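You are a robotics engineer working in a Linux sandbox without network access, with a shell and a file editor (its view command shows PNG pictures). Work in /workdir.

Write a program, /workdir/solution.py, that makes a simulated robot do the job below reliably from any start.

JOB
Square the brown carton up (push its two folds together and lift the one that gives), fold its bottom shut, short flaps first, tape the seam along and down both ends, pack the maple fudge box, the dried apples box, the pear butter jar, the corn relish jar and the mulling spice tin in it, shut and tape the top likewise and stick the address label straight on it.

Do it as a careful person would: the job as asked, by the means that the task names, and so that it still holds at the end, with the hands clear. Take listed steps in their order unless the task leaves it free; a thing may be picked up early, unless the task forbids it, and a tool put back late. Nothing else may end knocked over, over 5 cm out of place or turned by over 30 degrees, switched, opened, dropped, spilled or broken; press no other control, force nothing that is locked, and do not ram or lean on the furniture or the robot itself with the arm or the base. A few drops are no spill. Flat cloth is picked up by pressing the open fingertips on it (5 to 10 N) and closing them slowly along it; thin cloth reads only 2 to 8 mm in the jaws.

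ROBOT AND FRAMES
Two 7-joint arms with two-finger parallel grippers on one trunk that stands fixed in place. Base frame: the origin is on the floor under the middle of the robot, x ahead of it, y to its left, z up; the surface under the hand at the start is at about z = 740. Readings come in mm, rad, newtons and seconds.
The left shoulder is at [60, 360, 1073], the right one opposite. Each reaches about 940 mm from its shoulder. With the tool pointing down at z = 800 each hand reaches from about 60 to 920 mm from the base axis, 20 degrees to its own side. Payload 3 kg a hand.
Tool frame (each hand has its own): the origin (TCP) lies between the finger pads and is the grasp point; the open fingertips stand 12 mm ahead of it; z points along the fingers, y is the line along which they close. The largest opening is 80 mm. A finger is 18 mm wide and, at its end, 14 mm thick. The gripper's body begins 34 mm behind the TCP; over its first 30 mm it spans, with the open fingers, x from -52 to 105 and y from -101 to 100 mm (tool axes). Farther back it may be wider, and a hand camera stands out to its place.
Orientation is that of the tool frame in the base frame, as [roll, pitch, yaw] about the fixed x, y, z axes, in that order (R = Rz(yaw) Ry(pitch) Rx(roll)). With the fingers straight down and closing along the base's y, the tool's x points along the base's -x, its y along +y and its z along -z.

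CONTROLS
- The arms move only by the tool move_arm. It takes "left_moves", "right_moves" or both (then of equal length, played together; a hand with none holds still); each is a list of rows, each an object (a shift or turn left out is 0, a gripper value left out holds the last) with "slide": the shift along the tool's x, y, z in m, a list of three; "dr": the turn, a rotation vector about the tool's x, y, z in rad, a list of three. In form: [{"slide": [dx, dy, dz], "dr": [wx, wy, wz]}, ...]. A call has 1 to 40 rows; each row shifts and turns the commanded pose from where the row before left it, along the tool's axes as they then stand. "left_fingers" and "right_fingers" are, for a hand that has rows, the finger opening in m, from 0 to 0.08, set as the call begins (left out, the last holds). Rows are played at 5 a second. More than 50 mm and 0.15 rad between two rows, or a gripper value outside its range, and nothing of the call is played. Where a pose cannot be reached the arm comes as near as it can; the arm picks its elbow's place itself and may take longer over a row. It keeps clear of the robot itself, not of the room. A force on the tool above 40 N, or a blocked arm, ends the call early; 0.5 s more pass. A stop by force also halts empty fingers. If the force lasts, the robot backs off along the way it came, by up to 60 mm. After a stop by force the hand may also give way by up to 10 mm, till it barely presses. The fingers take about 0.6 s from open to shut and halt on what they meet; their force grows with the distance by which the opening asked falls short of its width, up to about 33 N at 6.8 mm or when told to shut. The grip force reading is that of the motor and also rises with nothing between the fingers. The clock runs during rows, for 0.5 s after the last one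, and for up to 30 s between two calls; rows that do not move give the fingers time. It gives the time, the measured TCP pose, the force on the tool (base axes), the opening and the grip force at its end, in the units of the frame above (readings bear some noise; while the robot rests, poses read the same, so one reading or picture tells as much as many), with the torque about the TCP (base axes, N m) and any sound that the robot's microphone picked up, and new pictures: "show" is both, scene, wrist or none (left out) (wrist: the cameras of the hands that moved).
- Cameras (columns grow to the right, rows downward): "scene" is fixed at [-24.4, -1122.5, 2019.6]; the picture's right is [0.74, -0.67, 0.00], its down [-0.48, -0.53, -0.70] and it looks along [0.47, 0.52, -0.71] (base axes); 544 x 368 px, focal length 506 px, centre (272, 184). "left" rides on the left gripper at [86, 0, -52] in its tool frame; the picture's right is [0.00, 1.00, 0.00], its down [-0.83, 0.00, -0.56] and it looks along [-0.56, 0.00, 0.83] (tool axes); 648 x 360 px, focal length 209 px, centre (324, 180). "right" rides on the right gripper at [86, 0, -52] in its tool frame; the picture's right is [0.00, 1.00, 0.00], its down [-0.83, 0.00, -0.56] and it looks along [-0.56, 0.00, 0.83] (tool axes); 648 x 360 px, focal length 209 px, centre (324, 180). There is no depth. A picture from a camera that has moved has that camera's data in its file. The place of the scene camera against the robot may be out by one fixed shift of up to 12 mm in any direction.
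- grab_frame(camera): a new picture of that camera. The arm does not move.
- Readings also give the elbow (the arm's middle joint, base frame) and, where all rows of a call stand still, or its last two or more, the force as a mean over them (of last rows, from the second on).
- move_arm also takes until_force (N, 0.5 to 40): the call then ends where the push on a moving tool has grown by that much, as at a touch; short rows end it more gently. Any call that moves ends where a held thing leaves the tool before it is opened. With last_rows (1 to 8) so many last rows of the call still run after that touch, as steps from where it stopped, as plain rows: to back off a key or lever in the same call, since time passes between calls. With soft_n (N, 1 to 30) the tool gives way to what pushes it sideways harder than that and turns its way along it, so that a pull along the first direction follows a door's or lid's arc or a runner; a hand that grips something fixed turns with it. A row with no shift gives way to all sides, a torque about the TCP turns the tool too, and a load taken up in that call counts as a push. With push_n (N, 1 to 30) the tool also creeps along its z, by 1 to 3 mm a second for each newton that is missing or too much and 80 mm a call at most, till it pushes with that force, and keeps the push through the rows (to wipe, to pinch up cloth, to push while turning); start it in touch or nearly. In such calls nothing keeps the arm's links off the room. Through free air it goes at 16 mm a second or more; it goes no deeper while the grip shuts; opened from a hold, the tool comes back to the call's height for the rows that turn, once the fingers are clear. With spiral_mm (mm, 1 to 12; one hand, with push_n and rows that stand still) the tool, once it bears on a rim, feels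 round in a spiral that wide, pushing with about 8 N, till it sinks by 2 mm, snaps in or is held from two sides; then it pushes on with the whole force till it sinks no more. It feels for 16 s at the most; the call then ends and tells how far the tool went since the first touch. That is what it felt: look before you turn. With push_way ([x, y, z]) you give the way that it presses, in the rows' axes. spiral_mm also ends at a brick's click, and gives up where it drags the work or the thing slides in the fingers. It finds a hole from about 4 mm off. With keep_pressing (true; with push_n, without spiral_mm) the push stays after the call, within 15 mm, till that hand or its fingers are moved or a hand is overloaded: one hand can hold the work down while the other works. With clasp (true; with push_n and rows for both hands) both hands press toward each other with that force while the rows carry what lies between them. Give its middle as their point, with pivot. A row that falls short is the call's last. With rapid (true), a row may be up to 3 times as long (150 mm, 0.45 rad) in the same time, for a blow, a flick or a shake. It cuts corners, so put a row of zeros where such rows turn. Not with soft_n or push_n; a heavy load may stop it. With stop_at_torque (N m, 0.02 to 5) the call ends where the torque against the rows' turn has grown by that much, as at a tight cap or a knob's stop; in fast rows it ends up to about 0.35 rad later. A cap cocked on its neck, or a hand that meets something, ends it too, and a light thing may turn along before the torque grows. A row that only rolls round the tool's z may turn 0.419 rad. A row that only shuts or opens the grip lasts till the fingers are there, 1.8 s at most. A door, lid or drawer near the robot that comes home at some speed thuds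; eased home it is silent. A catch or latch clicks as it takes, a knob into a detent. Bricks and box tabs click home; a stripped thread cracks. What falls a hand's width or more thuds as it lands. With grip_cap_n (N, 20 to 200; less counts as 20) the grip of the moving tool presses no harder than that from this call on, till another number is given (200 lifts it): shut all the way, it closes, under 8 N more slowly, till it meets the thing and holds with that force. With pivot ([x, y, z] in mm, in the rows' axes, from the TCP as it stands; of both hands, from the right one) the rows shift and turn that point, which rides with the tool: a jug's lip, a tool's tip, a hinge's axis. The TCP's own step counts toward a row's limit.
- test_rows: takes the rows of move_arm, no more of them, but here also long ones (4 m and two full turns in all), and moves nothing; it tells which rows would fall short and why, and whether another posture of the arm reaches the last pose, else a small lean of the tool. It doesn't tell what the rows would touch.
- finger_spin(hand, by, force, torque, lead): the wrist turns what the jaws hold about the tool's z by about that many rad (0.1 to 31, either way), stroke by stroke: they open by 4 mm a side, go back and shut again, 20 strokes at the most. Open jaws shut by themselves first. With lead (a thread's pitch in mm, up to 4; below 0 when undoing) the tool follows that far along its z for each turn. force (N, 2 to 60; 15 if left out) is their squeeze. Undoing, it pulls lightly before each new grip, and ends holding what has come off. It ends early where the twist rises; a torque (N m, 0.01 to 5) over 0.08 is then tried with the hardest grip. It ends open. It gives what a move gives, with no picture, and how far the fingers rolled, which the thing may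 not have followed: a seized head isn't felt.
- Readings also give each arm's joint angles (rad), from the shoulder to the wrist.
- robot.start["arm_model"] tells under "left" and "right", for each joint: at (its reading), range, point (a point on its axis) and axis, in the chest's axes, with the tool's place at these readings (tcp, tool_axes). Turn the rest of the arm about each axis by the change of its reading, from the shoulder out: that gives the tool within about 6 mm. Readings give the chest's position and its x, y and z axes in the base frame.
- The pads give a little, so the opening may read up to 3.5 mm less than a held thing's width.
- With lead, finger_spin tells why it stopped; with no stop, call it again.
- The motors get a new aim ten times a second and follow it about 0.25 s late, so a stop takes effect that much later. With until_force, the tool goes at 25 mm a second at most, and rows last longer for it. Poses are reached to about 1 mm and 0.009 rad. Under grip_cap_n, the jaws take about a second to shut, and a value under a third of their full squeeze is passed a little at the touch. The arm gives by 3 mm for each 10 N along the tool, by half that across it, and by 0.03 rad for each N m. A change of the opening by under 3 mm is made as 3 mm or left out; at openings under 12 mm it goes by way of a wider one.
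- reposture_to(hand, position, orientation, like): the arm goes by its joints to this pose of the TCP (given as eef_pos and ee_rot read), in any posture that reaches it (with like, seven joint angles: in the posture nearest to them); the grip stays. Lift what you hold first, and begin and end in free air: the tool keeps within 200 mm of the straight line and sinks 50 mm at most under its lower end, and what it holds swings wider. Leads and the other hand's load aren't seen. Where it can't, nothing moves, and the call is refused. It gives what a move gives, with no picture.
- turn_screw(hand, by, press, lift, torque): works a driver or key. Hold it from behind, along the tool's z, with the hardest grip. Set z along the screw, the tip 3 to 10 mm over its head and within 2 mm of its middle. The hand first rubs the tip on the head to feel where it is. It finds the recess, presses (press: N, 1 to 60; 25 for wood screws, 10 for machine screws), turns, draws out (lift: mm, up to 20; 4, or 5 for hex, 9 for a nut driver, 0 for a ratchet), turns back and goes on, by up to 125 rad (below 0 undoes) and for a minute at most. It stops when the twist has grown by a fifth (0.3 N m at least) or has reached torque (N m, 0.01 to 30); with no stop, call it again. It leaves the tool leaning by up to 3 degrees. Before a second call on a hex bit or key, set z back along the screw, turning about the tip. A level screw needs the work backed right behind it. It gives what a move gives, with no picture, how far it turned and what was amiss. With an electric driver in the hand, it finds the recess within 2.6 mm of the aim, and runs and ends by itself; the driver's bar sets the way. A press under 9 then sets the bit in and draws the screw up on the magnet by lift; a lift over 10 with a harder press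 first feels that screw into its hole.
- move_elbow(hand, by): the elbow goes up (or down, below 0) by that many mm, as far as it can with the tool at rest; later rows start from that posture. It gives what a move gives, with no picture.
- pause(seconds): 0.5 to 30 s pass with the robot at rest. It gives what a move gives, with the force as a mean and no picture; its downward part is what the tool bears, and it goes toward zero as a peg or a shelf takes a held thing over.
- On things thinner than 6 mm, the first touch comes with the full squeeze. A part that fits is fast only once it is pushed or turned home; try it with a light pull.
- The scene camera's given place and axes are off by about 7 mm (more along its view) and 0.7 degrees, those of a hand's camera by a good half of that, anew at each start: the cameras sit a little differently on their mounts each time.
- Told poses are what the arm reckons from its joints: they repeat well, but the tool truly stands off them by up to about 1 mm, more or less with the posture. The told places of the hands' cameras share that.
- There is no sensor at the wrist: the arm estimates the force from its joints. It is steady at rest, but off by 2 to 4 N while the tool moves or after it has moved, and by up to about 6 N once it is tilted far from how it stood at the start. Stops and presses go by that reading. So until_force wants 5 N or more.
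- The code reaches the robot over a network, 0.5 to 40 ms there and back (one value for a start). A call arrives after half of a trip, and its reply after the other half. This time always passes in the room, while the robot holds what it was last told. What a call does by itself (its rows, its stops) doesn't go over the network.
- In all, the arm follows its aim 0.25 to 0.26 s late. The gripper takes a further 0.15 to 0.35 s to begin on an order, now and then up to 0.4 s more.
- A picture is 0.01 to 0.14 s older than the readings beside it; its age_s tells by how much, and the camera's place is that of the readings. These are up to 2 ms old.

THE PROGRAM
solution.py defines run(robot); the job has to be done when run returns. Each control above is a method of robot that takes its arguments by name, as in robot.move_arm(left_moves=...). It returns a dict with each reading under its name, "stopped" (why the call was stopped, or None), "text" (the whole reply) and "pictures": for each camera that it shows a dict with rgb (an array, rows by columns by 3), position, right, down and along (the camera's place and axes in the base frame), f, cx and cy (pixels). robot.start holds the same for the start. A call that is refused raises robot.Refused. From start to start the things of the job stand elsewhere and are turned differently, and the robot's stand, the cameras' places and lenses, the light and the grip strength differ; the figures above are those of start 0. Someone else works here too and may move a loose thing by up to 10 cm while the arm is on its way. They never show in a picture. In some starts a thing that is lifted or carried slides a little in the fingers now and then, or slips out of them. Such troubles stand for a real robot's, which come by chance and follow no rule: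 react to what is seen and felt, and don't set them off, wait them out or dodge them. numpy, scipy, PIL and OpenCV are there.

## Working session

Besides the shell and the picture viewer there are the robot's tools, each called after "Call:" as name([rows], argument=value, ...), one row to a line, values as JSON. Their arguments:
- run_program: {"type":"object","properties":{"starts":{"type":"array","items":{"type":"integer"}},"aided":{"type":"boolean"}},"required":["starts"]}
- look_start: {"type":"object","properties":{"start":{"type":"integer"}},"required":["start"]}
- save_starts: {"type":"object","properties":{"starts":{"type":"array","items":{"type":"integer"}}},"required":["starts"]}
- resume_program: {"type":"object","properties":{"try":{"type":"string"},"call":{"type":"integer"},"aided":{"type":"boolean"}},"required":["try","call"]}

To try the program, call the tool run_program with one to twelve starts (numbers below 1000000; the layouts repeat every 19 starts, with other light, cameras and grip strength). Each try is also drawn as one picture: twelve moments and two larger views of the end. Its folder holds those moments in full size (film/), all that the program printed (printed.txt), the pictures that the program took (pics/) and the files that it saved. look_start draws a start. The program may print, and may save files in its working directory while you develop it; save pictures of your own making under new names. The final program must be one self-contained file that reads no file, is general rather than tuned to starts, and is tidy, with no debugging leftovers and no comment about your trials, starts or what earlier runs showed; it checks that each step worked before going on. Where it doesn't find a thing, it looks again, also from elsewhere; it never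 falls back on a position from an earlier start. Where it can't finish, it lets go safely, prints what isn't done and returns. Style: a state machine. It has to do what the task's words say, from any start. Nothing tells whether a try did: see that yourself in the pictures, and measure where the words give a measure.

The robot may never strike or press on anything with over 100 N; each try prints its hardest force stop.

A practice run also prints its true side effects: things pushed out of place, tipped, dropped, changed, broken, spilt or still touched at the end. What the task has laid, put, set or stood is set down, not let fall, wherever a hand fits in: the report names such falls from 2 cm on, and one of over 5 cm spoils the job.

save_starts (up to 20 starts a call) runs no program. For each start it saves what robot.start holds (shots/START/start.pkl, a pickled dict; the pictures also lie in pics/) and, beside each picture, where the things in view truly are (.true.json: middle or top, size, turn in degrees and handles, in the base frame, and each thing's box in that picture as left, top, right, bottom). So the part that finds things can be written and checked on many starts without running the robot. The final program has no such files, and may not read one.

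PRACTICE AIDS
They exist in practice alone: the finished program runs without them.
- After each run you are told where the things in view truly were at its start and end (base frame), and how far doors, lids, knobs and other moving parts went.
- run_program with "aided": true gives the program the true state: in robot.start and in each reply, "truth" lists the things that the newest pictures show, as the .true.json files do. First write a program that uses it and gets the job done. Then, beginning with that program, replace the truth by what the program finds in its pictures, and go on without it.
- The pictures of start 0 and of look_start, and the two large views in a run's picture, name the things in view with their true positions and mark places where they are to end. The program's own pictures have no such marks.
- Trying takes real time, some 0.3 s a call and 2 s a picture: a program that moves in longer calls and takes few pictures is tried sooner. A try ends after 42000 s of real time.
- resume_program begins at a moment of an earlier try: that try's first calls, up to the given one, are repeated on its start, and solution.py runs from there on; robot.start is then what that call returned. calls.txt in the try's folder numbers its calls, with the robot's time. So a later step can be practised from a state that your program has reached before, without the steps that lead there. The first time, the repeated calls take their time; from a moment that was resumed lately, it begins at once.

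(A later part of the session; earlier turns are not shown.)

```bash
cd /workdir && cat src/60_skills.py | tail -n +301; tail -n +421 src/70_job.py
```

```text
        """Pinches an upright flap with the right hand and takes the carton to a goal."""
        carton, body = self.carton, self.body

        def pinch(radius):
            angle = carton.upper[side]
            return Pose(carton.on_flap(side, angle, radius, face=0), down(carton.inward(side) + 90))

        self.stand_by(LEFT)
        if self.approach({RIGHT: pinch(110)}, {RIGHT: 40}):
            self.pinch_flap(RIGHT, pinch(110), pinch(60))
            start = body.aim[RIGHT]
            end = goal @ carton.frame.inv() @ start
            body.go(RIGHT, start.moved(EZ * 3), end.moved(EZ * 3), end, step=10, swing=4)
            carton.frame = goal
            body.grip(RIGHT, 40)
            body.shift(RIGHT, EZ * 60, step=20)
            self.watch()

    def draw_along(self, hand, goal):
        """Draws the carton to a goal with a hand that presses on its top."""
        self.body.go(hand, goal @ self.carton.frame.inv() @ self.body.aim[hand], step=8, swing=3)
        self.carton.frame = goal

    def press_flaps(self):
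        """Has the left hand bear on the shut flaps hard enough to hold the carton."""
        for _ in range(7):
            if self.body.force(LEFT)[2] > HOLDING_PUSH:
                return
            self.body.shift(LEFT, EZ * -2.5, step=3)
        raise Trouble("the left hand is not on the flaps")

    def see_label(self, views):
        """Finds the label on its feeder; tells whether it has stayed where it was."""
        before = self.layout.label
        frame = find_label(views, self.layout.around(before @ Pose(EX * LABEL_LONG / 2), 110))
        require(frame, "the label is not on its feeder")
        self.layout.label = frame
        return within(frame, before, 8, 4)

    # ---- the tape gun

    @property
    def held_gun(self):
        return self.body.pose(RIGHT) @ self.gun_grip.inv()

    def hand_reaches(self, pose, spare=18.0):
        """Whether the right hand reaches a pose at the gun, and the one over it, with so many mm to spare."""
        return all(self.body.reaches(RIGHT, place, spare) for place in (pose, pose.raised(835)))

    def see_gun(self, views):
        """Finds the gun near where it last lay; tells whether it has stayed there."""
        before = self.layout.gun
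        frame, score = fit(gun_solids(), before, views, 110, 15)
        if score < 0.5:
            frame = find_gun(views, self.layout.around(before, 300))
        require(frame, "the tape gun is not where it was")
        self.layout.gun, stayed = frame, within(frame, before, 8, 4)
        if self.gun_stowed and not stayed:
            self.layout.gun_home = frame
        return stayed

    def look_at_gun(self):
        """Looks at the gun from above, with the hand no farther out than it easily reaches."""
        shoulder = self.body.chain[RIGHT].points[1]
        way = (self.layout.gun.at(60, 0, 0) - shoulder) * (1, 1, 0)
        pose = Pose(shoulder + unit(way) * min(np.linalg.norm(way), 720), down(yaw_of(way), 10)).raised(930)
        self.body.travel({RIGHT: pose}, 835, fingers={RIGHT: 50})
        self.see_gun(self.eyes.look(RIGHT))

    def close_on_gun(self, grip, run_up=0.0):
        """Closes the right hand on the gun's handle; gives False if the gun was moved meanwhile."""
        body = self.body
        body.travel({RIGHT: (self.layout.gun @ grip).raised(835)}, 835, fingers={RIGHT: 50})
        if not self.see_gun(self.eyes.look(RIGHT)):
            return False
        pose, self.gun_stowed = self.layout.gun @ grip, False
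        first, last = (pose.moved(self.layout.gun.R[:, 0] * run_up * share) for share in (-1, 0.7))
        require(body.go(RIGHT, first.raised(835), first.moved(EZ * 8), step=10, until_force=12),
                "the fingers met the tape gun")
        body.settle(RIGHT)
        body.go(RIGHT, first.moved(EZ * 2), last.moved(EZ * 2), last.moved(-EZ), step=3, opening=32)
        require(abs(body.grip(RIGHT, 0, grip_cap_n=200) - 22) < 3, "the tape gun is not in the jaws")
        return True

    def lift_gun(self):
        """Tells whether the right hand has lifted the gun."""
        if not self.close_on_gun(GUN_GRIP, run_up=8):
            return False
        self.gun_grip = GUN_GRIP
        self.body.shift(RIGHT, EZ * 22, step=5)
        return True

    def open_from_gun(self):
        self.body.grip(RIGHT, 50)
        self.body.go(RIGHT, self.body.aim[RIGHT].raised(835), step=20)

    def tow_gun(self, goal):
        """Takes the gun's handle with the fingertips and slides it over the table toward a goal."""
        start = self.layout.gun
        for share, spare, grip in itertools.product((1, 0.5, 0.25), (18, 0), GUN_TOWS):
            end = start.toward(goal, share)
            if self.hand_reaches(start @ grip, spare) and self.hand_reaches(end @ grip, spare):
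                if self.close_on_gun(grip):
                    self.body.go(RIGHT, end @ grip, step=8, swing=3)
                    self.layout.gun = end
                    self.open_from_gun()
                return
        raise Trouble("the tape gun lies out of reach")

    def gun_places(self):
        """The places at which the hand easily takes the gun up or lays it down, from the nearest to its own."""
        way = unit((self.body.chain[RIGHT].points[1] - self.layout.gun_home.p) * (1, 1, 0))
        places = (self.layout.gun_home.moved(way * mm) for mm in range(0, 400, 6))
        yield from (place for place in places if self.hand_reaches(place @ GUN_GRIP, 25))
        yield GUN_READY.raised(TABLE)

    def see_gun_hanging(self, views):
        """Finds how the gun has settled in the jaws: how far it droops and how far it has slid."""
        def settled(droop, slide):
            return GUN_GRIP.swung(GUN_GRIP.at(0, 0, -6), EY, -droop).moved(-EX * slide)

        def score(how, spread):
            return edge_score(gun_solids()[2:], self.body.pose(RIGHT) @ settled(*how).inv(), views, 4.0, (), spread)[0]

        best = vec(0, 0)
        for spread, steps in ((2, (range(-6, 18), range(-3, 25, 3))), (0, (np.arange(-1, 1.1, 0.25), range(-2, 3)))):
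            best = max((best + step for step in itertools.product(*steps)), key=lambda how: score(how, spread))
        self.gun_grip = settled(*best)

    def swing_gun(self, goal):
        """Turns the gun between lying and hanging, low over the table."""
        poses = [self.body.aim[RIGHT].toward(goal, share) for share in np.linspace(0.1, 1, 10)]
        lows = [min(part.corners[:, 2].min() for part in gun_solids(pose @ self.gun_grip.inv())) for pose in poses]
        self.body.go(RIGHT, *(pose.moved(EZ * max(0, TABLE + 35 - low)) for pose, low in zip(poses, lows)),
                     step=24, swing=4)

    def gun_beside(self, gap):
        """The pose that has the gun hanging beside the carton, a gap away from its right wall."""
        return self.roller_pose(-50, -22, 0).moved(self.carton.frame.R[:, 1] * (HALF_WIDE + BOARD + ROLLER[2] + gap))

    def return_gun(self):
        """Takes the gun off the carton and back the way it came, and lays it down."""
        body = self.body
        if self.held_gun.R[2, 2] < 0.9:
            x, y, _ = self.carton.frame.inv() @ self.held_gun @ ROLLER
            if y < 100:
                away = 35 if x > HALF_LONG + 8 else -15 if x < -HALF_LONG else 0
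                with contextlib.suppress(Trouble):
                    body.shift(RIGHT, self.carton.frame.R[:, 0] * away + EZ * 12, step=6)
                body.go(RIGHT, self.roller_pose(x + away, 30, 0), self.gun_beside(65).moved(EZ * 52),
                        self.gun_beside(65), step=20, swing=4)
            if np.abs(body.joints(RIGHT) - self.hanging_joints).max() > 0.2:
                body.rest(RIGHT, body.aim[RIGHT], self.hanging_joints)
            try:
                self.swing_gun(GUN_READY @ self.gun_grip)
            except Trouble:
                require(body.width(RIGHT) > 15, "the tape gun has slipped out")
                body.rest(RIGHT, (GUN_READY @ self.gun_grip).moved(EZ * 100))
        for place in self.gun_places():
            pose = place @ self.gun_grip
            way = body.aim[RIGHT].raised(pose.p[2] + 35), pose.moved(EZ * 20)
            if body.can_go(RIGHT, *way, pose):
                break
        body.go(RIGHT, *way, step=15, swing=4)
        body.settle(RIGHT)
        body.go(RIGHT, pose.moved(EZ * 10), pose, step=3, until_force=12)
        require(body.width(RIGHT) > 15, "the tape gun has slipped out")
        self.layout.gun, self.gun_grip = place, None
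        self.open_from_gun()

    def roller_pose(self, x, height, lean):
        """The pose that has the gun's roller at a point along the seam, the gun leaning forward."""
        seam = self.carton.frame.R[:, 0]
        s, c = sin_cos(lean)
        R = axes(np.cross(EZ, seam), -EZ * c - seam * s)
        return Pose(self.carton.over(x, 0, height) - R @ ROLLER, R) @ self.gun_grip

    def roll(self, *points, step=4.0, swing=3.0):
        """Moves the roller through points (x, height, lean); the gun turns about it."""
        roller = Pose(self.gun_grip.inv() @ ROLLER)
        keys = [self.body.aim[RIGHT] @ roller] + [self.roller_pose(*point) @ roller for point in points]
        poses = [a.toward(b, share) @ roller.inv() for a, b in zip(keys, keys[1:])
                 for share in np.linspace(0, 1, 2 + int(a.gap(b)[1] / 7))[1:]]
        self.body.go(RIGHT, *poses, step=step, swing=swing)

    def roller_push(self, way):
        """How hard the roller presses one way, given as (along the seam, up)."""
        return (self.carton.frame.R.T @ (self.idle - self.body.force(RIGHT)))[[0, 2]] @ way

    def bear_on(self, point, lean, way, give, push):
        """Advances the roller from free air to a surface, and gives how far along the way that is."""
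        point, way = vec(*point), vec(*way)
        self.body.settle(RIGHT)
        self.idle = self.body.force(RIGHT)
        for _ in range(12):
            self.roll((*point, lean), step=3)
            if self.roller_push(way) > push:
                return (point @ way - give * self.roller_push(way)) * way.sum()
            point += way * 3
        raise Trouble("the roller does not meet the carton")

    def climb(self, lean, width, aside):
        """Presses the tape on up the far end, step by step; tells whether it came off the roll to the last.

        The seam is taken to lie so many mm aside of where it was thought to be.
        """
        body, height = self.body, -LEG
        self.carton.frame = self.carton.frame @ Pose(EY * aside)
        self.roll((-ROLLER_OUT - 2, height, lean), step=8)
        while True:
            self.roll((6 - ROLLER_OUT, height, lean))
            before = body.width(RIGHT)
            for depth in (9.5, 13):
                if self.roller_push((1, 0)) < 4.2 and body.width(RIGHT) < before + 0.35:
                    self.roll((depth - ROLLER_OUT, height - 1.5, lean), step=2)
            left = TWIST_SAG * np.clip(body.width(RIGHT) - width, 0, 2) - height
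            if left > 36:
                body.sounds.clear()
            if left < 5:
                return body.sounds["rip"] > 0 and not body.sounds["snap"]
            height += min(8, left - 2)

    def roll_pressing(self, keys, depth):
        """Rolls through keys (x, height, lean, facing), as much deeper as the push needs; gives that depth.

        At x and height the roller would just touch, and facing is the angle under the seam in which it presses.
        """
        width = self.body.width(RIGHT)
        for x, height, lean, facing in keys:
            s, c = sin_cos(facing)
            self.roll((x + c * depth, height - s * depth, lean), step=5)
            require(self.roller_push((s, c)) < 6.5 or self.body.width(RIGHT) < width + 1, "the roller is caught")
            depth += 0.8 * END_GIVE * (ROLLER_PUSH - self.roller_push((c, -s)))
        return depth
            return "check_tape"
        if within(layout.gun, layout.gun_home, 150, 40) or not self.hand_reaches(layout.gun @ GUN_GRIP):
            self.tow_gun(layout.gun_home)
        else:
            self.lift_gun()
        return "stow_gun"

    def check_tape(self):
        """Takes the hand off the flaps, and looks whether the tape covers the seam and reaches down both ends."""
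        carton, step = self.carton, "tape the " + self.carton.upper_end
        self.body.go(LEFT, self.body.aim[LEFT].ahead(-30), step=8)
        self.stand_by(*HANDS)
        seam, *ends = carton.tape_shown(self.watch())
        self.visits[step] += 1
        if seam > 0.85 and min(ends) > 0.6:
            self.done.add(step)
        elif self.visits[step] < 3:
            print("A stretch of tape is missing.")
            return "long_flaps"
        return "label" if carton.lower == SHUT else "flip"

    # ---- packing

    def swivel(self):
        """Pushes the carton's far end round, so that the left hand reaches its side."""
        carton, body = self.carton, self.body

        def pushing(frame, height, dip, gap):
            return clasp(frame @ Pose(-EX * 45), height, 0, dip, gap)[RIGHT]

        self.stand_by(LEFT)
        if self.approach({RIGHT: pushing(carton.frame, *CLASP_WAY[0])}, {RIGHT: 80}):
            body.go(RIGHT, *(pushing(carton.frame, *key) for key in CLASP_WAY), step=15)
            frames = [carton.frame.swung(carton.frame.at(140, 0, 0), EZ, angle) for angle in (0, 5, 10, 15)]
            body.go(RIGHT, *(pushing(frame, *CLASP_WAY[-1][:2], 0) for frame in frames), step=4)
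            carton.frame = frames[-1]
            body.go(RIGHT, *(pushing(carton.frame, *key) for key in CLASP_WAY[::-1]), step=15)
            self.watch()
        return "flip"

    def flip(self):
        """Takes the carton between the fingertips of both hands and rolls it over."""
        carton, body = self.carton, self.body
        (low, dip, _), squeeze = CLASP_WAY[-1], -4.0
        high = carton.top - BOARD / 2 - low

        def way_down():
            return [clasp(carton.frame, height, 0, *key) for height, *key in CLASP_WAY]

        left = [poses[LEFT] for poses in way_down()]
        if not all(body.reaches(LEFT, pose, 15) for pose in (left[0].raised(self.free_height), *left)):
            return "swivel"
        if not self.approach(way_down()[0], dict.fromkeys(HANDS, 80)):
            return "flip"
        start, goal = carton.frame, self.layout.pack_site
        body.together(way_down()[1:], step=15)
        body.settle(*HANDS)
        body.together([clasp(start, low, 0, dip, squeeze)], step=4)
        body.together([clasp(start, low + 40, 0, dip, squeeze)], step=6)
        body.together([clasp(start.toward(goal, min(1, rolled / 60)),
                             np.interp(rolled, (0, 40, 100, 180), (low + 40, 190, 180, high + 40)),
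                             rolled, np.interp(rolled, (0, 90), (dip, -dip)), squeeze)
                       for rolled in range(10, 181, 10)], step=12, swing=4)
        body.together([clasp(goal, high, 180, -dip, squeeze)], step=6)
        body.together([clasp(goal, high, 180, -dip, 10)], step=4)
        carton.frame, carton.skew, carton.upper, carton.lower = goal, 180 - carton.skew, list(STRAIGHT), SHUT
        carton.taped, self.resume = False, "fold_out"
        body.together([clasp(goal, 150, 180, -25, 50), clasp(goal, 300, 180, -55, 110)])
        self.stand_by(*HANDS)
        self.watch(skews=range(-2, 3))
        return "fold_out"

    def fold_out(self):
        """Bends the long flaps outward, so that a hand fits into the carton."""
        carton, body = self.carton, self.body

        def spreading(angle, radius):
            edge = np.interp(angle, (-100, -50), (-9, 9))
            return {hand: tips_at(carton.on_flap(side, angle, radius, face=-1), down(carton.inward(side), 15), edge)
                    for hand, side in SIDES.items()}

        site, room = self.layout.pack_site, clearance(pack_room(carton.frame), self.layout.obstacles())
        if not within(carton.frame, site, *((25, 8) if room > 2 else (6, 2))):
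            self.carry_by_flap(RIGHT_SIDE, site)
            return "fold_out"
        if not self.approach(spreading(6, 115), dict.fromkeys(HANDS, 60)):
            return "fold_out"
        body.together([spreading(6, 115), spreading(8, 60)], step=15)
        body.together([spreading(*key) for key in ((0, 60), (-20, 58), (-45, 55), (-70, 52), (-90, 50),
                                                   (-105, 48), (-120, 46), (-135, 45), (-155, 45))], step=6)
        body.together([spreading(*key) for key in ((-120, 50), (-90, 55), (-60, 70), (-50, 130))], step=10)
        carton.upper = [-78, 0, -78, 0]
        self.watch(dict.fromkeys(SIDES.values(), (-110, 10)))
        require(max(carton.upper[side] for side in SIDES.values()) < -62, "a long flap has not stayed out")
        return "pack"

    def pack(self):
        """Puts the next good into the carton."""
        carton, body = self.carton, self.body
        good = next((good for good in self.layout.goods if not good.packed), None)
        if good is None:
            self.done.add("pack the goods")
            return "top_short"
        if not within(carton.frame, self.layout.pack_site, 25, 8):
            hindered = self.layout.hindered()
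            if hindered:
                self.make_way(hindered)
            else:
                self.carry_by_flap(FAR_END, self.layout.pack_site)
            return "pack"
        grasp = self.layout.packing_grasp(good, self.carton_room())
        if grasp is None:
            self.make_way([good])
            return "pack"
        self.travel({RIGHT: self.beside()}, fingers={RIGHT: 80})
        if not self.take(LEFT, good, grasp):
            return "pack"
        x, y, pitch, swerve = SLOTS[good.name]
        facing = FAR_END if x > 0 else NEAR_END
        lowest = 82 + abs(pitch) / 4
        entry = carton.on_flap(LEFT_SIDE, carton.upper[LEFT_SIDE], FLAP)[2] - TABLE + 12 + good.shape.height

        def carried(x, y, height):
            pose = grasp_pose(good, carton.frame @ Pose((x, y, 0)), grasp._replace(yaw=carton.inward(facing)))
            return pose.raised(TABLE + height)

        def over_slot(height, along=0, inward=0):
            outward = np.interp(height, (lowest, lowest + 14), (0, swerve))
            return carried(x + along, y + np.sign(y) * (outward - inward), height)

        def gets_down(*way):
            body.go(LEFT, over_slot(entry, *way), step=20)
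            body.settle(LEFT)
            if body.go(LEFT, over_slot(lowest + 26, *way), step=5, until_force=8):
                body.go(LEFT, over_slot(lowest + 14, *way), over_slot(lowest, *way), step=3, until_force=15)
            return body.pose(LEFT).p[2] < TABLE + lowest + 5

        spots = (carton.frame.at(along, across, 0) for across in (-225, -260, -295) for along in (-10, 25, -45))
        self.carry_low(LEFT, [body.aim[LEFT].moved(spot - good.frame.p) for spot in spots], (25,))
        from_x, from_y, _ = carton.frame.inv() @ body.aim[LEFT].p
        body.travel({LEFT: carried(from_x / 2 if from_y < -150 else from_x, min(from_y, -150), entry)},
                    TABLE + entry, step=30)
        body.go(LEFT, carried(x / 4, -135, entry), carried(x / 2, y, entry), over_slot(entry), step=30)
        require(self.see_carton(self.eyes.look(*HANDS, hidden=self.load(LEFT))), "the carton has been moved")
        require(any(gets_down(*way) for way in SLOT_WAYS), "the %s does not go in" % good.name)
        self.release(LEFT, 4)
        good.packed = True
        body.go(LEFT, body.aim[LEFT].raised(TABLE + 125), step=10)
        body.go(LEFT, body.aim[LEFT].raised(self.free_height))
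        return "pack"

    def top_short(self):
        """Folds both short flaps down at once from above, so far that they stay low."""
        carton, body = self.carton, self.body

        def pushing(angle, radius):
            return {LEFT: self.on_flap(NEAR_END, angle, radius, 28),
                    RIGHT: self.on_flap(FAR_END, angle, radius, np.interp(angle, (-15, 20), (-4, 4)))}

        self.watch(dict.fromkeys(SIDES.values(), (-110, -40)))
        if not self.approach(pushing(-10, 115), dict.fromkeys(HANDS, 50)):
            return "top_short"
        body.together([pushing(-10, 115), pushing(-14, 60)], step=15)
        body.together([pushing(*key) for key in ((0, 58), (20, 56), (45, 50), (70, 42), (90, 34),
                                                 (105, 30), (120, 30))], step=6)
        body.together([pushing(*key) for key in ((90, 28), (40, 40), (-10, 80), (-15, 130))], step=15)
        carton.upper[FAR_END] = carton.upper[NEAR_END] = 55
        self.watch(dict.fromkeys(ENDS.values(), (0, 90)))
        require(min(carton.upper[end] for end in ENDS.values()) > SHORT_FLAPS_SET, "a short flap has not stayed down")
        return "long_flaps"

    # ---- the label

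    def label(self):
        """Peels the label off its feeder and lays it on the carton, along the seam."""
        layout, carton, body = self.layout, self.carton, self.body
        lane = [part for key in ((-8, LABEL_HIGH + 18), (11, LABEL_HIGH))
                for part in hand_solids(20, nip(layout.label, *key))]
        if clearance(lane, self.carton_room()) < 10:
            return "shift_carton"
        self.travel({LEFT: nip(layout.label, -50, LABEL_HIGH + 90, 45), RIGHT: self.beside()},
                    fingers={LEFT: 80, RIGHT: 80})
        if not self.see_label(self.eyes.look(*HANDS)):
            return "label"
        sheet = layout.label.moved(EZ * LABEL_HIGH)
        body.go(LEFT, nip(sheet, -20, 45), step=20, opening=20)
        body.go(LEFT, nip(sheet, -8, 18), nip(sheet, 11, 0), step=5)
        body.grip(LEFT, 0)
        peeled = [nip(sheet, 23 + run - (11 + run) / 2, (11 + run) * 0.866) for run in (30, 60, 95)]
        body.go(LEFT, *peeled, nip(sheet, 40, 130), step=4)
        self.see_carton(self.eyes.look(RIGHT))
        place = carton.frame @ level(LABEL_LONG / 2, LABEL_Y, carton.top, 180)
        body.go(LEFT, nip(sheet, 40, 160), nip(place, 42, 120), step=20, swing=4)
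        body.settle(LEFT)
        body.go(LEFT, *(nip(place, *key) for key in ((42, 70), (38, 60), (28, 45), (20, 28), (15, 18))), step=4)
        body.grip(LEFT, 8)
        self.resume = "wipe"
        body.go(LEFT, nip(place, -10, 20), step=4)
        body.go(LEFT, nip(place, -40, 60), step=8)
        body.go(LEFT, self.on_top(NEAR_END, 70, LABEL_Y, 70, 30))
        return "wipe"

    def shift_carton(self):
        """Draws the shut carton out of the way of the hand that takes the label."""
        carton, body, layout = self.carton, self.body, self.layout
        lane = hand_solids(20, nip(layout.label, -8, LABEL_HIGH + 18))
        sites = [level(layout.front + 110, y, TABLE, 180) for y in range(-100, -400, -15)]
        self.stand_by(LEFT)
        if self.approach({RIGHT: self.on_top(NEAR_END, 0, 0, 70)}, {RIGHT: 80}):
            body.go(RIGHT, self.on_top(NEAR_END, 0, 0, 8), step=20)
            body.go(RIGHT, self.on_top(NEAR_END, 0, 0, -6), step=4)
            self.draw_along(RIGHT, max(sites, key=lambda site: clearance(lane, carton.solids(site), 35.0)))
            body.shift(RIGHT, EZ * 65, step=15)
            self.watch()
        return "label"

    def wipe(self):
        """Holds the carton, presses the label down from its middle to both ends, and checks how it lies."""
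        carton, body = self.carton, self.body

        def finger(x, height):
            return self.on_top(NEAR_END, x, LABEL_Y, height, 30)

        def holding(height):
            return self.on_top(RIGHT_SIDE, 0, 66, height, 65)

        body.travel({LEFT: finger(0, 30), RIGHT: holding(15)}, TABLE + carton.top + 80, fingers={LEFT: 0, RIGHT: 60})
        body.go(RIGHT, holding(-6), step=4)
        for opening in (0, 26, 48):
            body.grip(LEFT, opening)
            for end in (-1, 1):
                body.go(LEFT, finger(0, 8), finger(0, -3), finger(end * 60, -3), step=5)
                body.go(LEFT, finger(end * 60, 14), finger(0, 14), step=20)
        body.together([{LEFT: finger(0, 80), RIGHT: holding(60)}], step=15)
        sheet = carton.find_label(self.watch())
        self.resume = "label"
        require(sheet, "the label is not on the carton")
        if abs(sheet.yaw) > 5:
            print("The label is %.0f degrees askew." % abs(sheet.yaw))
        self.done.add("stick the label on")
        return "finish"

    def finish(self):
        self.stand_by(*HANDS)
        return "report"


def run(robot):
    job = Job(robot)
    while job.state:
        job.step()
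```

```bash
cd /workdir && cat src/40_things.py; cat src/dbg.py; cat mk.sh sub.py
```

```text
# ---------------------------------------------------------------- the things of the job

# A colour is its tones against the wood, from shade to glare, and how far they may stray.
YELLOW = [(-0.15, 0.07, -0.45), (0.15, 0.0, -0.38)], (0.22, 0.10, 0.13)
GREEN = [(-0.40, -0.68, -0.15), (0.0, -0.55, -0.15)], (0.35, 0.20, 0.20)
GOLD = [(-0.5, 0.0, -0.38), (-0.05, -0.06, -0.30), (0.32, -0.13, -0.14)], (0.22, 0.09, 0.10)
SILVER = [(-0.2, -0.19, 0.30), (0.2, -0.20, 0.33), (0.55, -0.21, 0.38)], (0.22, 0.10, 0.12)
WHITE = [(0.35, -0.19, 0.35)], (0.28, 0.10, 0.13)
MAROON = [(-1.25, 0.52, 0.30), (-0.85, 0.38, 0.32), (-0.5, 0.19, 0.36)], (0.28, 0.17, 0.13)
RED = [(-0.45, 0.85, 0.27)], (0.40, 0.28, 0.20)
TIMBER = [(0.0, 0.0, 0.0)], (0.60, 0.10, 0.13)

HALF_LONG, HALF_WIDE, BOARD, FLAP = 105.0, 75.0, 3.5, 75.0
LONG_HINGE, SHORT_HINGE = 55.6, 52.0
STRAIGHT, SHUT = (0, 0, 0, 0), (90, 90, 90, 90)
RIGHT_SIDE, FAR_END, LEFT_SIDE, NEAR_END = range(4)

LABEL_LONG, LABEL_WIDE, LABEL_HIGH = 114.0, 76.0, 75.0
ROLLER, ROLLER_RADIUS = vec(238, -33, 29.5), 10.0
# The tool's pose in the gun's frame. The handle and the roll bear on the palm, which steadies the gun.
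GUN_GRIP = Pose((45.3, 0, 12.3), down(0, 3))


def gun_solids(frame=Pose()):
    """The tape gun on its side, in a frame under its handle: handle, hub, roll, roller."""
    return [block((-58, -10, 14), (68, 10, 46), frame), drum(129.5, 28, 38, 8, 56.5, frame),
            drum(129.5, 28, 53, 8, 56, frame), drum(238, -33, 10, 3, 55, frame)]


def feeder_solids(frame=Pose()):
    """The label and its feeder, in a frame under the label's free end."""
    half = LABEL_WIDE / 2
    return [block((0, -half, LABEL_HIGH - 0.3), (LABEL_LONG, half, LABEL_HIGH), frame),
            block((23, -59, 0), (141, 59, LABEL_HIGH - 1), frame)]


class Shape(collections.namedtuple("Shape", "kind length width height colour")):
    """A box, a standing drum or a lying drum (a roll), in a frame on the table under its middle."""

    def bounds(self, frame=Pose()):
        if self.kind == "drum":
            return [drum(0, 0, self.width / 2, 0, self.height, frame)]
        half = vec(self.length, self.width, 0) / 2
        return [block(-half, half + (0, 0, self.height), frame)]

    def solids(self, frame=Pose()):
        if self.kind != "roll":
            return self.bounds(frame)
        axis = frame @ Pose(EZ * self.height / 2, turn(EX, 90))
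        return [drum(0, 0, self.height / 2, -self.width / 2, self.width / 2, axis)]

    def toppled(self):
        """The other ways in which the thing may come to lie."""
        _, length, width, height, colour = self
        if self.kind == "box":
            return [Shape("box", length, height, width, colour), Shape("box", width, height, length, colour)]
        return [Shape("roll", width, height, width, None), self._replace(colour=None)]


class Good:
    """One of the things to be packed."""

    def __init__(self, name, *shape):
        self.name = name
        self.upright = self.shape = Shape(*shape)
        self.frame = None
        self.parked = self.packed = self.fallen = False

    def solids(self, frame=None):
        return self.shape.bounds(frame or self.frame)


def the_goods():
    return [Good("maple fudge box", "box", 85, 48, 36, YELLOW),
            Good("dried apples box", "box", 75, 50, 44, GREEN),
            Good("mulling spice tin", "drum", 54, 54, 40, MAROON),
            Good("corn relish jar", "drum", 48, 48, 47, SILVER),
            Good("pear butter jar", "drum", 48, 48, 47, GOLD)]


def carton_solids(frame, skew, upper, lower):
    """Four walls, four upper and four lower flaps, round the z of a frame in their middle.

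    Sides come in the order +y, -x, -y, +x; a flap is straight at 0 and shut at 90 degrees.
    """
    a, b = EX * HALF_LONG, heading(skew) * HALF_WIDE
    walls, flaps = [], {1: [], -1: []}
    for k, (middle, way) in enumerate(((b, -a), (-a, -b), (-b, a), (a, b))):
        half, hinge = np.linalg.norm(way), SHORT_HINGE if k % 2 else LONG_HINGE
        side = frame @ level(*middle, yaw_of(way))
        walls.append(block((-half, -BOARD, -hinge), (half, 0, hinge), side))
        for up, angle in ((1, upper[k]), (-1, lower[k])):
            fold = side @ Pose((0, -BOARD / 2, up * hinge), turn(EX, -up * angle))
            flaps[up].append(block((3 - half, -BOARD / 2, 0), (half - 3, BOARD / 2, up * FLAP), fold))
    return walls + flaps[1] + flaps[-1]


def lying_solids(opened):
    """The carton on its front wall, in a frame under that wall's middle, x toward the far fold."""
    middle = vec(0, 0, BOARD) + HALF_WIDE * turn(EY, -opened)[:, 0]
    return carton_solids(Pose(middle, np.column_stack([-EX, -EZ, -EY])), opened, STRAIGHT, STRAIGHT)


class Carton:
    """The standing carton; its frame is on the table under it, x along the seam toward the robot."""

    def __init__(self, frame, skew):
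        self.frame, self.skew = frame, skew
        self.upper, self.lower = list(STRAIGHT), STRAIGHT
        self.taped = False

    @property
    def middle(self):
        return LONG_HINGE + (FLAP if self.lower == STRAIGHT else BOARD / 2)

    @property
    def top(self):
        """The height of the shut long flaps over the table."""
        return self.middle + LONG_HINGE + BOARD / 2

    @property
    def upper_end(self):
        return "top" if self.lower == SHUT else "bottom"

    def solids(self, frame=Pose()):
        return carton_solids(frame @ Pose(EZ * self.middle), self.skew, self.upper, self.lower)

    def over(self, x, y, height=0.0):
        """A point given from the middle of the shut top."""
        return self.frame.at(x, y, self.top + height)

    def inward(self, side):
        """The yaw that points from a side to the middle."""
        return self.frame.yaw - 90 + 90 * side

    def on_flap(self, side, angle, radius, along=0.0, face=1):
        """A point on the outer (1) or inner (-1) face of an upper flap, were it at this angle."""
        s, c = sin_cos(angle)
        reach, hinge = (HALF_LONG, SHORT_HINGE) if side % 2 else (HALF_WIDE, LONG_HINGE)
        out = reach + BOARD / 2 - radius * s + face * BOARD / 2 * c
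        up = self.middle + hinge + radius * c + face * BOARD / 2 * s
        return self.frame.at(along, 0, up) - heading(self.inward(side)) * out

    def flap_support(self, views, side, angle, spread):
        """How well an upper flap's edges would show at this angle."""
        trial = copy.copy(self)
        trial.upper = self.upper[:side] + [angle] + self.upper[side + 1:]
        others = trial.solids()
        flap = others.pop(4 + side)
        score, length = edge_score([flap], self.frame, views, 8.0, others, spread)
        return score * length / (length + 150)

    def measure(self, views, reach, flaps, skews):
        """Fits the place, the skew and the flaps {side: (low, high)}; gives the fit's score."""
        self.frame, _ = fit(self.solids(), self.frame, views, reach, 6 + reach / 5, 10.0)
        for spread, step in ((1, 3.0), (0, 1.0)):
            for side, (low, high) in flaps.items():
                if not spread:
                    low, high = self.upper[side] - 3, self.upper[side] + 3
                self.upper[side] = max(np.arange(low, high + 0.1, step),
                                       key=lambda angle: self.flap_support(views, side, angle, spread))
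            found = []
            for self.skew in self.skew + step * np.array(skews):
                found.append((*fit(self.solids(), self.frame, views, 0, 2, 10.0, keep=1), self.skew))
            self.frame, score, self.skew = max(found, key=lambda result: result[1])
        return score

    def tape_shown(self, views):
        """The shares of the seam and of the two ends below it that differ from the board beside them."""
        seam, depths = self.frame.R[:, 0], range(-12, -40, -3)
        runs = [(EZ, [(x, 0) for x in range(-95, 96, 10)])]
        runs += [(seam * end, [((HALF_LONG + BOARD) * end, depth) for depth in depths]) for end in (-1, 1)]
        shares = []
        for normal, line in runs:
            grid = np.array([[self.over(x, y, height) for x, height in line] for y in (-45, -10, 10, 45)])
            taped = np.zeros(len(line), bool)
            for view in views:
                if unit(view.frame.p - grid.mean((0, 1))) @ normal > 0.15:
                    contrast = np.tensordot(vec(-1, 1, 1, -1) / 2, view.read(view.tones(), grid), 1)
                    differs = np.linalg.norm(contrast * (0.25, 1, 0.5), axis=1) > 0.05
                    taped |= differs & view.read(view.free, grid).all(0)
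            shares.append(taped.mean())
        return shares

    def find_label(self, views):
        """The frame under the middle of a label on the top, in the carton's own, or None."""
        half = vec(LABEL_LONG, LABEL_WIDE, 0) / 2
        sheet = [block(EZ * (self.top - 0.3) - half, EZ * self.top + half)]
        x, y, _ = self.frame.p
        _, frame = find_shape(views, sheet, sheet, WHITE, (x - 70, x + 70, y - 70, y + 70),
                              self.frame.yaw + np.arange(-30, 31, 3.0))
        return frame and self.frame.inv() @ frame


# ---------------------------------------------------------------- finding them

def likeness(tones, colour):
    """How much tones look like a colour; the colour None stands for anything but wood."""
    if colour is None:
        return 1 - likeness(tones, TIMBER) ** 0.5
    samples, stray = map(np.float32, colour)
    return np.exp(-0.5 * np.min([(((tones - sample) / stray) ** 2).sum(-1) for sample in samples], 0))


def colour_map(views, colour, grid):
    """How much the points of a grid look like a colour, and in how many views they show."""
    sight = np.array([view.read(view.free, grid) > 0 for view in views])
    like = np.array([view.read(likeness(view.tones(), colour), grid) for view in views])
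    return (like * sight).sum(0) / np.maximum(sight.sum(0), 1), sight.sum(0)


def colour_places(views, faces, colour, area, yaws, taken=(), keep=3):
    """Where in an area (x0, x1, y0, y1) the tops of these solids match a colour: (match, frame)."""
    cell = 2.0
    reach = max(np.linalg.norm(face.corners[:, :2], axis=1).max() for face in faces) + 12
    rim = math.ceil(reach / cell)
    xs, ys = (np.arange(low - rim * cell, high + rim * cell, cell) for low, high in (area[:2], area[2:]))
    top = max(face.corners[:, 2].max() for face in faces)
    grid = table_grid(xs, ys, TABLE + top)
    like = colour_map(views, colour, grid)[0].astype(np.float32)
    for solid in taken:
        like[solid.distance(grid * (1, 1, 0) + (0, 0, solid.corners[:, 2].mean())) < 2] = 0
    local = table_grid(*[np.arange(-rim, rim + 1) * cell] * 2, 0)
    scores = []
    for yaw in yaws:
        spots = local @ turn(EZ, yaw)
        outside = np.min([(spots @ face.normals[:-2].T - face.offsets[:-2]).max(-1) for face in faces], 0)
        inner, band = outside < -1, (outside > 3) & (outside < 10)
        scores.append(cv2.filter2D(like, -1, inner / inner.sum() - 0.8 * band / band.sum()))
    best, which = np.max(scores, 0)[rim:-rim, rim:-rim], np.argmax(scores, 0)[rim:-rim, rim:-rim]
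    peaks = np.argwhere((best == ndimage.maximum_filter(best, 15)) & (best > 0.15))
    peaks = sorted(peaks, key=lambda p: -best[p[0], p[1]])[:keep]
    return [(best[i, j], level(xs[i + rim], ys[j + rim], TABLE, yaws[which[i, j]])) for i, j in peaks]


def find_shape(views, solids, faces, colour, area, yaws, taken=()):
    """A thing known by its shape and the colour of some top faces: (sureness, frame or None)."""
    found = [(0.9, None)]
    for match, frame in colour_places(views, faces, colour, area, yaws, taken):
        swing = yaws[1] - yaws[0] if len(yaws) > 1 else 0
        frame, score = fit(solids, frame, views, 3 if colour else 12, swing if colour else 45 * bool(swing), keep=1)
        score *= min(1, edge_score(solids, frame, views)[1] / 250)
        if score > 0.38:
            found.append((match + score, frame))
    return max(found, key=lambda pair: pair[0])


def find_good(views, shape, area, taken=()):
    yaws = [0] if shape.kind == "drum" else np.arange(-90, 90, 7.5)
    return find_shape(views, shape.solids(), shape.bounds(), shape.colour, area, yaws, taken)


def find_gun(views, area):
    return find_shape(views, gun_solids(), gun_solids()[:2], RED, area, np.arange(-180, 180, 5.0))[1]


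def find_label(views, area):
    """The frame under the label's free end, x along the label, or None."""
    middle = Pose((LABEL_LONG / 2, 0, 0))
    sheet = [block((-LABEL_LONG / 2, -LABEL_WIDE / 2, 0), (LABEL_LONG / 2, LABEL_WIDE / 2, LABEL_HIGH))]
    found = [fit(feeder_solids(), frame @ level(0, 0, 0, half_turn) @ middle.inv(), views, 15, 8)
             for _, frame in colour_places(views, sheet, WHITE, area, np.arange(-90, 90, 6.0), keep=2)
             for half_turn in (0, 180)]
    frame, score = max(found, key=lambda pair: pair[1], default=(None, 0))
    return fit(feeder_solids()[:1], frame, views, 3, 2, keep=1)[0] if score > 0.5 else None


def find_flat_carton(views, area):
    """Looks for the two dark slots of the flat carton, then for its edges."""
    xs, ys = np.arange(area[0] - 140, area[1] + 140, 2.0), np.arange(area[2] - 140, area[3] + 140, 2.0)
    grid = table_grid(xs, ys, TABLE + 3 * BOARD)
    wood, sight = colour_map(views, TIMBER, grid)
    dark = np.max([view.read(-view.tones()[..., 0] * view.free, grid) for view in views], 0)
    lines = np.clip(cv2.morphologyEx(dark, cv2.MORPH_TOPHAT, np.ones((9, 9), np.uint8)), 0, 0.8)
    local = table_grid(*[np.arange(-70, 71) * 2.0] * 2, 0)
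    places = []
    for yaw in np.arange(-180, 0, 2.0):
        x, y, _ = np.abs(np.moveaxis(local @ turn(EZ, yaw), 2, 0))
        slots, board = (x < 3) & (y > 58) & (y < 128), (x < 100) & (y < 120) & (x > 12)
        score = cv2.filter2D(lines, -1, slots / slots.sum() - board / board.sum())
        score *= cv2.filter2D(wood.astype(np.float32), -1, board / board.sum())
        i, j = np.unravel_index(score[70:-70, 70:-70].argmax(), (len(xs) - 140, len(ys) - 140))
        places.append((score[i + 70, j + 70], level(xs[i + 70], ys[j + 70], TABLE, yaw)))
    slot = Pose((HALF_LONG - 2 * HALF_WIDE, 0, 0))
    found = [fit(lying_solids(2), frame @ level(0, 0, 0, half_turn) @ slot, views, 9, 2, 10, keep=2)
             for _, frame in sorted(places, key=lambda pair: -pair[0])[:2] for half_turn in (0, 180)]
    frame, score = max(found, key=lambda pair: pair[1])
    return frame if score > 0.3 else None


def find_lying_carton(views, frame, angles, reach):
    """The carton lying near a frame, opened by one of these angles: (frame, angle, score)."""
    found = [(*fit(lying_solids(angle), frame, views, reach, 3 + reach / 9, 10.0, keep=3), angle) for angle in angles]
    frame, _, angle = max(found, key=lambda result: result[1])
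    found = [(*fit(lying_solids(angle + more), frame, views, 3, 1, 10.0, keep=1), angle + more)
             for more in (-2, -1, 0, 1, 2)]
    frame, score, angle = max(found, key=lambda result: result[1])
    return frame, angle, score


def find_table_edges(views):
    """The x of the table's front edge and the y of its left edge."""
    xs, ys = np.arange(400, 960, 2.0), np.arange(-700, 700, 2.0)
    grid = table_grid(xs, ys, TABLE)
    bare = np.zeros(grid.shape[:2])
    for view in views:
        _, red, blue = np.moveaxis(view.read(view.tones(), grid), 2, 0)
        bare += np.where((blue - red > 0.3) & (blue > 0.16), 1, -0.5) * (view.read(view.free, grid) > 0)
    off = np.sign(bare)
    front = np.cumsum(off[:, (ys > -500) & (ys < 250)].sum(1))
    left = np.cumsum(off[xs > xs[front.argmax()]].sum(0)[::-1])
    return xs[front.argmax()] + 1, ys[::-1][left.argmax()] - 1


# ---------------------------------------------------------------- debugging
import io, pickle, base64, zlib, time, traceback
np.set_printoptions(precision=1, suppress=True, linewidth=200)
CHECKPOINT, STOP_AT, HOOK = None, (), None
TRUTH, NOW, RECORDS = {}, {}, []
def log(*a):
    with open("log.txt", "a") as f: print(*a, file=f)
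def short(n):
    w = n.split()[2:]
    return ("k" if w[0] == "back" else w[0][0]) + w[1][0]
class Spy:
    def __init__(s, robot, n=0):
        s.robot, s.n, s.start, s.Refused, s.t, s.last = robot, n, robot.start, robot.Refused, 0, ""
    def __getattr__(s, name):
        def call(**k):
            try: r = getattr(s.robot, name)(**k)
            finally: s.n += 1
            s.t = r.get("time_s", s.t)
            if name == "grab_frame":
                if s.last != name: NOW.clear()
                for t in r.get("truth", []): TRUTH[t["name"]] = NOW[t["name"]] = t
                r["pictures"][k["camera"]]["n"] = s.n
            elif name == "test_rows":
                log("  #%d test" % s.n, r["text"][:80].replace("\n", " "))
            else:
                out = "  #%d t=%.0f" % (s.n, s.t) + (" repose" if name == "reposture_to" else "")
                for h in HANDS:
                    if h + "_moves" in k or k.get("hand") == h:
                        p = np.array(r[h + "_eef_pos"])
                        out += " %s%s e%s F%s w%.1f" % (h[0].upper(), np.round(p).astype(int), p - s.body.aim[h].p, np.array(r[h + "_contact_force"]), r[h + "_width"]) + (" g%.0f" % r[h + "_grasp_force"] if h + "_fingers" in k and r[h + "_grasp_force"] > 5 else "")
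                known = ("time_s", "left_", "right_", "chest", "left joints", "right joints", "stops so far")
                log(out, " | ".join(l for l in r["text"].split("\n") if not l.startswith(known))[:260])
            s.last = name
            return r
        return call
class Packer(pickle.Pickler):
    def persistent_id(s, o):
        if isinstance(o, Spy): return "SPY"
        if isinstance(o, type) and o.__name__ in globals() and o.__module__ == Pose.__module__: return o.__name__
def pack_obj(o):
    f = io.BytesIO(); Packer(f).dump(o); return zlib.compress(f.getvalue())
def unpack_obj(b, spy=None):
    u = pickle.Unpickler(io.BytesIO(zlib.decompress(b))); u.persistent_load = lambda k: spy if k == "SPY" else globals()[k]
    return u.load()
_develop = Eyes.develop
def develop(s, shot):
    v = _develop(s, shot); v.meta = (shot[1].get("n"), shot[0], v.frame, s.gain[shot[0]], np.packbits(v.free)); return v
Eyes.develop = develop
def flaps_now():
    return " ".join(sorted("%s%d" % (short(n), t["now"]) for n, t in NOW.items() if "now" in t and n.startswith("brown carton") and t["now"] != 0))
def off(name, frame, key="centre"):
    t = NOW.get(name)
    return "-" if not t else "%s yaw%+.0f tilt%d" % (frame.inv() @ vec(*(t[key][0] if key == "handles" else t[key])), wrap(t["yaw"] - frame.yaw, 180), t["tilt"])
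SCORE = [0]
_fit = fit
def fit(*a, **k):
    r = _fit(*a, **k); SCORE[0] = r[1]; return r
def spy_on(name, tell):
    inner = getattr(Skills, name)
    def outer(s, *a, **k):
        views = next(x for x in a if isinstance(x, list) and isinstance(x[0], View)); t0 = time.process_time()
        rec = dict(kind=name, state=s.state, views=[v.meta for v in views], args=copy.deepcopy([x for x in a if x is not views]), carton=copy.deepcopy(s.carton), flat=s.layout.flat, gun=s.layout.gun, truth=dict(NOW))
        RECORDS.append(rec)
        try:
            r = inner(s, *a, **k); return r
        finally:
            rec["after"] = copy.deepcopy(s.carton)
            log(" >#%d %s %s sc%.2f %.1fs" % (s.body.robot.n, name, tell(s, *a), SCORE[0], time.process_time() - t0))
    setattr(Skills, name, outer)
spy_on("see_good", lambda s, g, *a: "%s %s %s true %s" % (g.name[:5], g.shape[:4] if g.fallen else "", g.frame.p[:2], off(g.name, g.frame)))
for _n in ("see_lying",): spy_on(_n, lambda s, *a: "%s %.1f op%d true %s %s" % (s.layout.flat.p[:2], s.layout.flat.yaw, s.opened, off("brown carton", s.layout.flat), flaps_now()))
spy_on("see_gun", lambda s, *a: "%s %.1f true %s" % (s.layout.gun.p[:2], s.layout.gun.yaw, off("red tape gun", s.layout.gun, "handles")))
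spy_on("see_carton", lambda s, *a: "%s %.1f sk%d %s true %s %s" % (s.carton.frame.p[:2], s.carton.frame.yaw, s.carton.skew, np.array(s.carton.upper, int), off("brown carton", s.carton.frame), flaps_now()))
spy_on("see_label", lambda s, *a: "%s %.1f true %s" % (s.layout.label.p[:2], s.layout.label.yaw, off("address label", s.layout.label)))
def tell_on(cls, name, tell):
    inner = getattr(cls, name)
    def outer(s, *a, **k):
        r = inner(s, *a, **k); log(" >", name, tell(s, r, *a)); return r
    setattr(cls, name, outer)
tell_on(Carton, "tape_shown", lambda s, r, *a: np.array(r) * 100)
tell_on(Carton, "find_label", lambda s, r, *a: r and "%s %.1f true %s" % (r.p, r.yaw, off("address label", s.frame)))
tell_on(Skills, "roll", lambda s, r, *a: "%s push %.1f %.1f" % (np.array(a[-1]), s.roller_push((1, 0)), s.roller_push((0, -1))))
def run(robot):
    if CHECKPOINT:
        spy = Spy(robot, CHECKPOINT[0]); job = unpack_obj(base64.b64decode(CHECKPOINT[1]), spy)
    else:
        spy = Spy(robot); job = Job(spy)
    spy.body = job.body
    if not hasattr(job.body, 'sounds'): job.body.sounds = collections.Counter()
    if job.carton and not hasattr(job.carton, 'taped'): job.carton.taped = False
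    if HOOK: HOOK(job)
    while job.state and job.state not in STOP_AT:
        state = job.state; t0 = time.time()
        log("== %s #%d t=%.0f" % (state, spy.n, spy.t), *[np.degrees(job.body.joints(h)).astype(int) for h in HANDS])
        try: job.step()
        except Exception: print(traceback.format_exc()[-900:]); job.state = None
        if state == "survey" and job.layout:
            L = job.layout; NOW.update(TRUTH)
            log(" > edges", L.front, L.left, "sites", L.flat_site.p[:2], L.pack_site.p[:2], "label", off("address label", L.label), "flat", off("brown carton", L.flat), "gun", off("red tape gun", L.gun, "handles"), *[off(g.name, g.frame)[:12] for g in L.goods])
        if job.state:
            job.body.state = {k: v for k, v in job.body.state.items() if k not in ("pictures", "truth")}
            open("ck_%d_%s.bin" % (spy.n, job.state), "wb").write(pack_obj(job))
        open("seen.bin", "wb").write(pack_obj(RECORDS))
        log("   (%.0f s)" % (time.time() - t0))
    print("ended #%d t=%.0f" % (spy.n, spy.t))
def _hang(s, views, _f=Skills.see_gun_hanging):
    t0 = time.process_time()
    RECORDS.append(dict(kind="hanging", views=[v.meta for v in views], tool=s.body.pose(RIGHT), truth=dict(NOW), carton=copy.deepcopy(s.carton)))
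    r = _f(s, views); t = NOW.get("red tape gun"); G = s.body.pose(RIGHT) @ GUN_GRIP.inv()
    log(" >#%d hanging %s true %s %.1fs" % (s.body.robot.n, s.gun_grip.p - GUN_GRIP.p, t and "%s %s in fit %s" % (G.inv() @ vec(*t["handles"][0]), G.inv() @ vec(*t["centre"]), s.held_gun.inv() @ vec(*t["centre"])), time.process_time() - t0))
    RECORDS[-1]["grip"] = s.gun_grip
    return r
Skills.see_gun_hanging = _hang
#!/bin/bash
# mk.sh [stop states, comma separated | -] [checkpoint file | -] [extra file]
cd /workdir; cat src/[0-9]*.py src/dbg.py > solution.py
[ -n "$1" ] && [ "$1" != "-" ] && echo "STOP_AT = '$1'.split(',')" >> solution.py
if [ -n "$2" ] && [ "$2" != "-" ]; then f=$(ls $2 | head -1); n=$(basename $f | cut -d_ -f2); echo "CHECKPOINT = ($n, '$(base64 -w0 $f)')" >> solution.py; echo "resume $(basename $(dirname $f)) call $n"; fi
[ -n "$3" ] && cat $3 >> solution.py
python3 -c "import ast;ast.parse(open('solution.py').read())"
def sub(f,a,b):
    f='/workdir/src/'+[x for x in __import__('os').listdir('/workdir/src') if x.startswith(f)][0]
    s=open(f).read(); assert s.count(a)==1,(f,a,s.count(a)); open(f,'w').write(s.replace(a,b))
def between(f,a,b,new):
    f='/workdir/src/'+[x for x in __import__('os').listdir('/workdir/src') if x.startswith(f)][0]
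    s=open(f).read(); assert s.count(a)==1,(f,a,s.count(a)); i=s.index(a); j=s.index(b,i) if b else len(s); open(f,'w').write(s[:i]+new+s[j:])
```

```bash
cd /workdir && cut -c1-220 runs/113_start221/calls.txt | sed -n 60,130p; ls
```

```text
60 173.2 s pause
61 174.1 s move_arm
62 175.6 s move_arm
63 178.8 s reposture_to
64 179.7 s move_arm
65 180.4 s move_arm
66 181.2 s reposture_to
67 184.5 s move_arm
68 184.5 s grab_frame
69 184.5 s grab_frame
70 187.8 s move_arm
71 187.8 s grab_frame
72 187.9 s grab_frame
73 193.2 s move_arm
74 193.2 s grab_frame
75 193.2 s grab_frame
76 225.2 s pause
77 226.1 s move_arm
78 226.8 s move_arm
79 229.3 s reposture_to
80 230.2 s move_arm
81 230.9 s move_arm
82 234.0 s reposture_to
83 236.5 s move_arm
84 236.5 s grab_frame
85 236.5 s grab_frame
86 238.8 s move_arm
87 238.8 s grab_frame
88 238.8 s grab_frame
89 242.2 s move_arm
90 242.2 s grab_frame
91 242.2 s grab_frame
92 274.2 s pause
93 275.1 s move_arm
94 275.8 s move_arm
95 278.1 s reposture_to
96 279.0 s move_arm
97 279.7 s move_arm
98 282.0 s reposture_to
99 284.3 s move_arm
100 284.3 s grab_frame
101 284.3 s grab_frame
102 287.4 s move_arm
103 287.4 s grab_frame
104 287.4 s grab_frame
105 289.7 s move_arm
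106 289.7 s grab_frame
107 289.7 s grab_frame
108 321.7 s pause
109 322.6 s move_arm
110 323.3 s move_arm
111 324.5 s reposture_to
112 325.4 s move_arm
113 326.1 s move_arm
114 328.3 s reposture_to
115 331.1 s move_arm
116 331.1 s grab_frame
117 331.2 s grab_frame
118 334.2 s move_arm
119 334.2 s grab_frame
120 334.3 s grab_frame
121 336.4 s move_arm
122 336.4 s grab_frame
123 336.4 s grab_frame
124 368.4 s pause
125 369.3 s move_arm
126 370.0 s move_arm
127 371.2 s reposture_to
128 372.1 s move_arm
129 372.8 s move_arm
130 374.3 s reposture_to
base0.py
dev.py
e.py
e0.py
e1.py
e2.py
e3.py
e4.py
e5.py
e6.py
ends.png
ends.py
ex.py
fake.py
final_v1.py
final_v2.py
final_v3.py
h_bs.py
h_chop.py
h_dab.py
h_deep.py
h_lean.py
h_old.py
h_reach.py
h_skew.py
h_start.py
h_top.py
inside.png
inside.py
lay.py
lg.sh
log.txt
mk.sh
off.py
offline.py
old
pics
plan_noise.py
plan_noise2.py
plan_test.py
pn_a.txt
pn_b.txt
retry.py
rl.sh
runs
rv.py
shots
solution.py
src
src_bak_0620
start0
strip.py
sub.py
t15.py
t202.py
t202b.py
t202c.py
t202d.py
t202e.py
t_goods.py
t_hang.py
t_survey.py
t_tape.py
tl.sh
v
vis.py
vw.py
```

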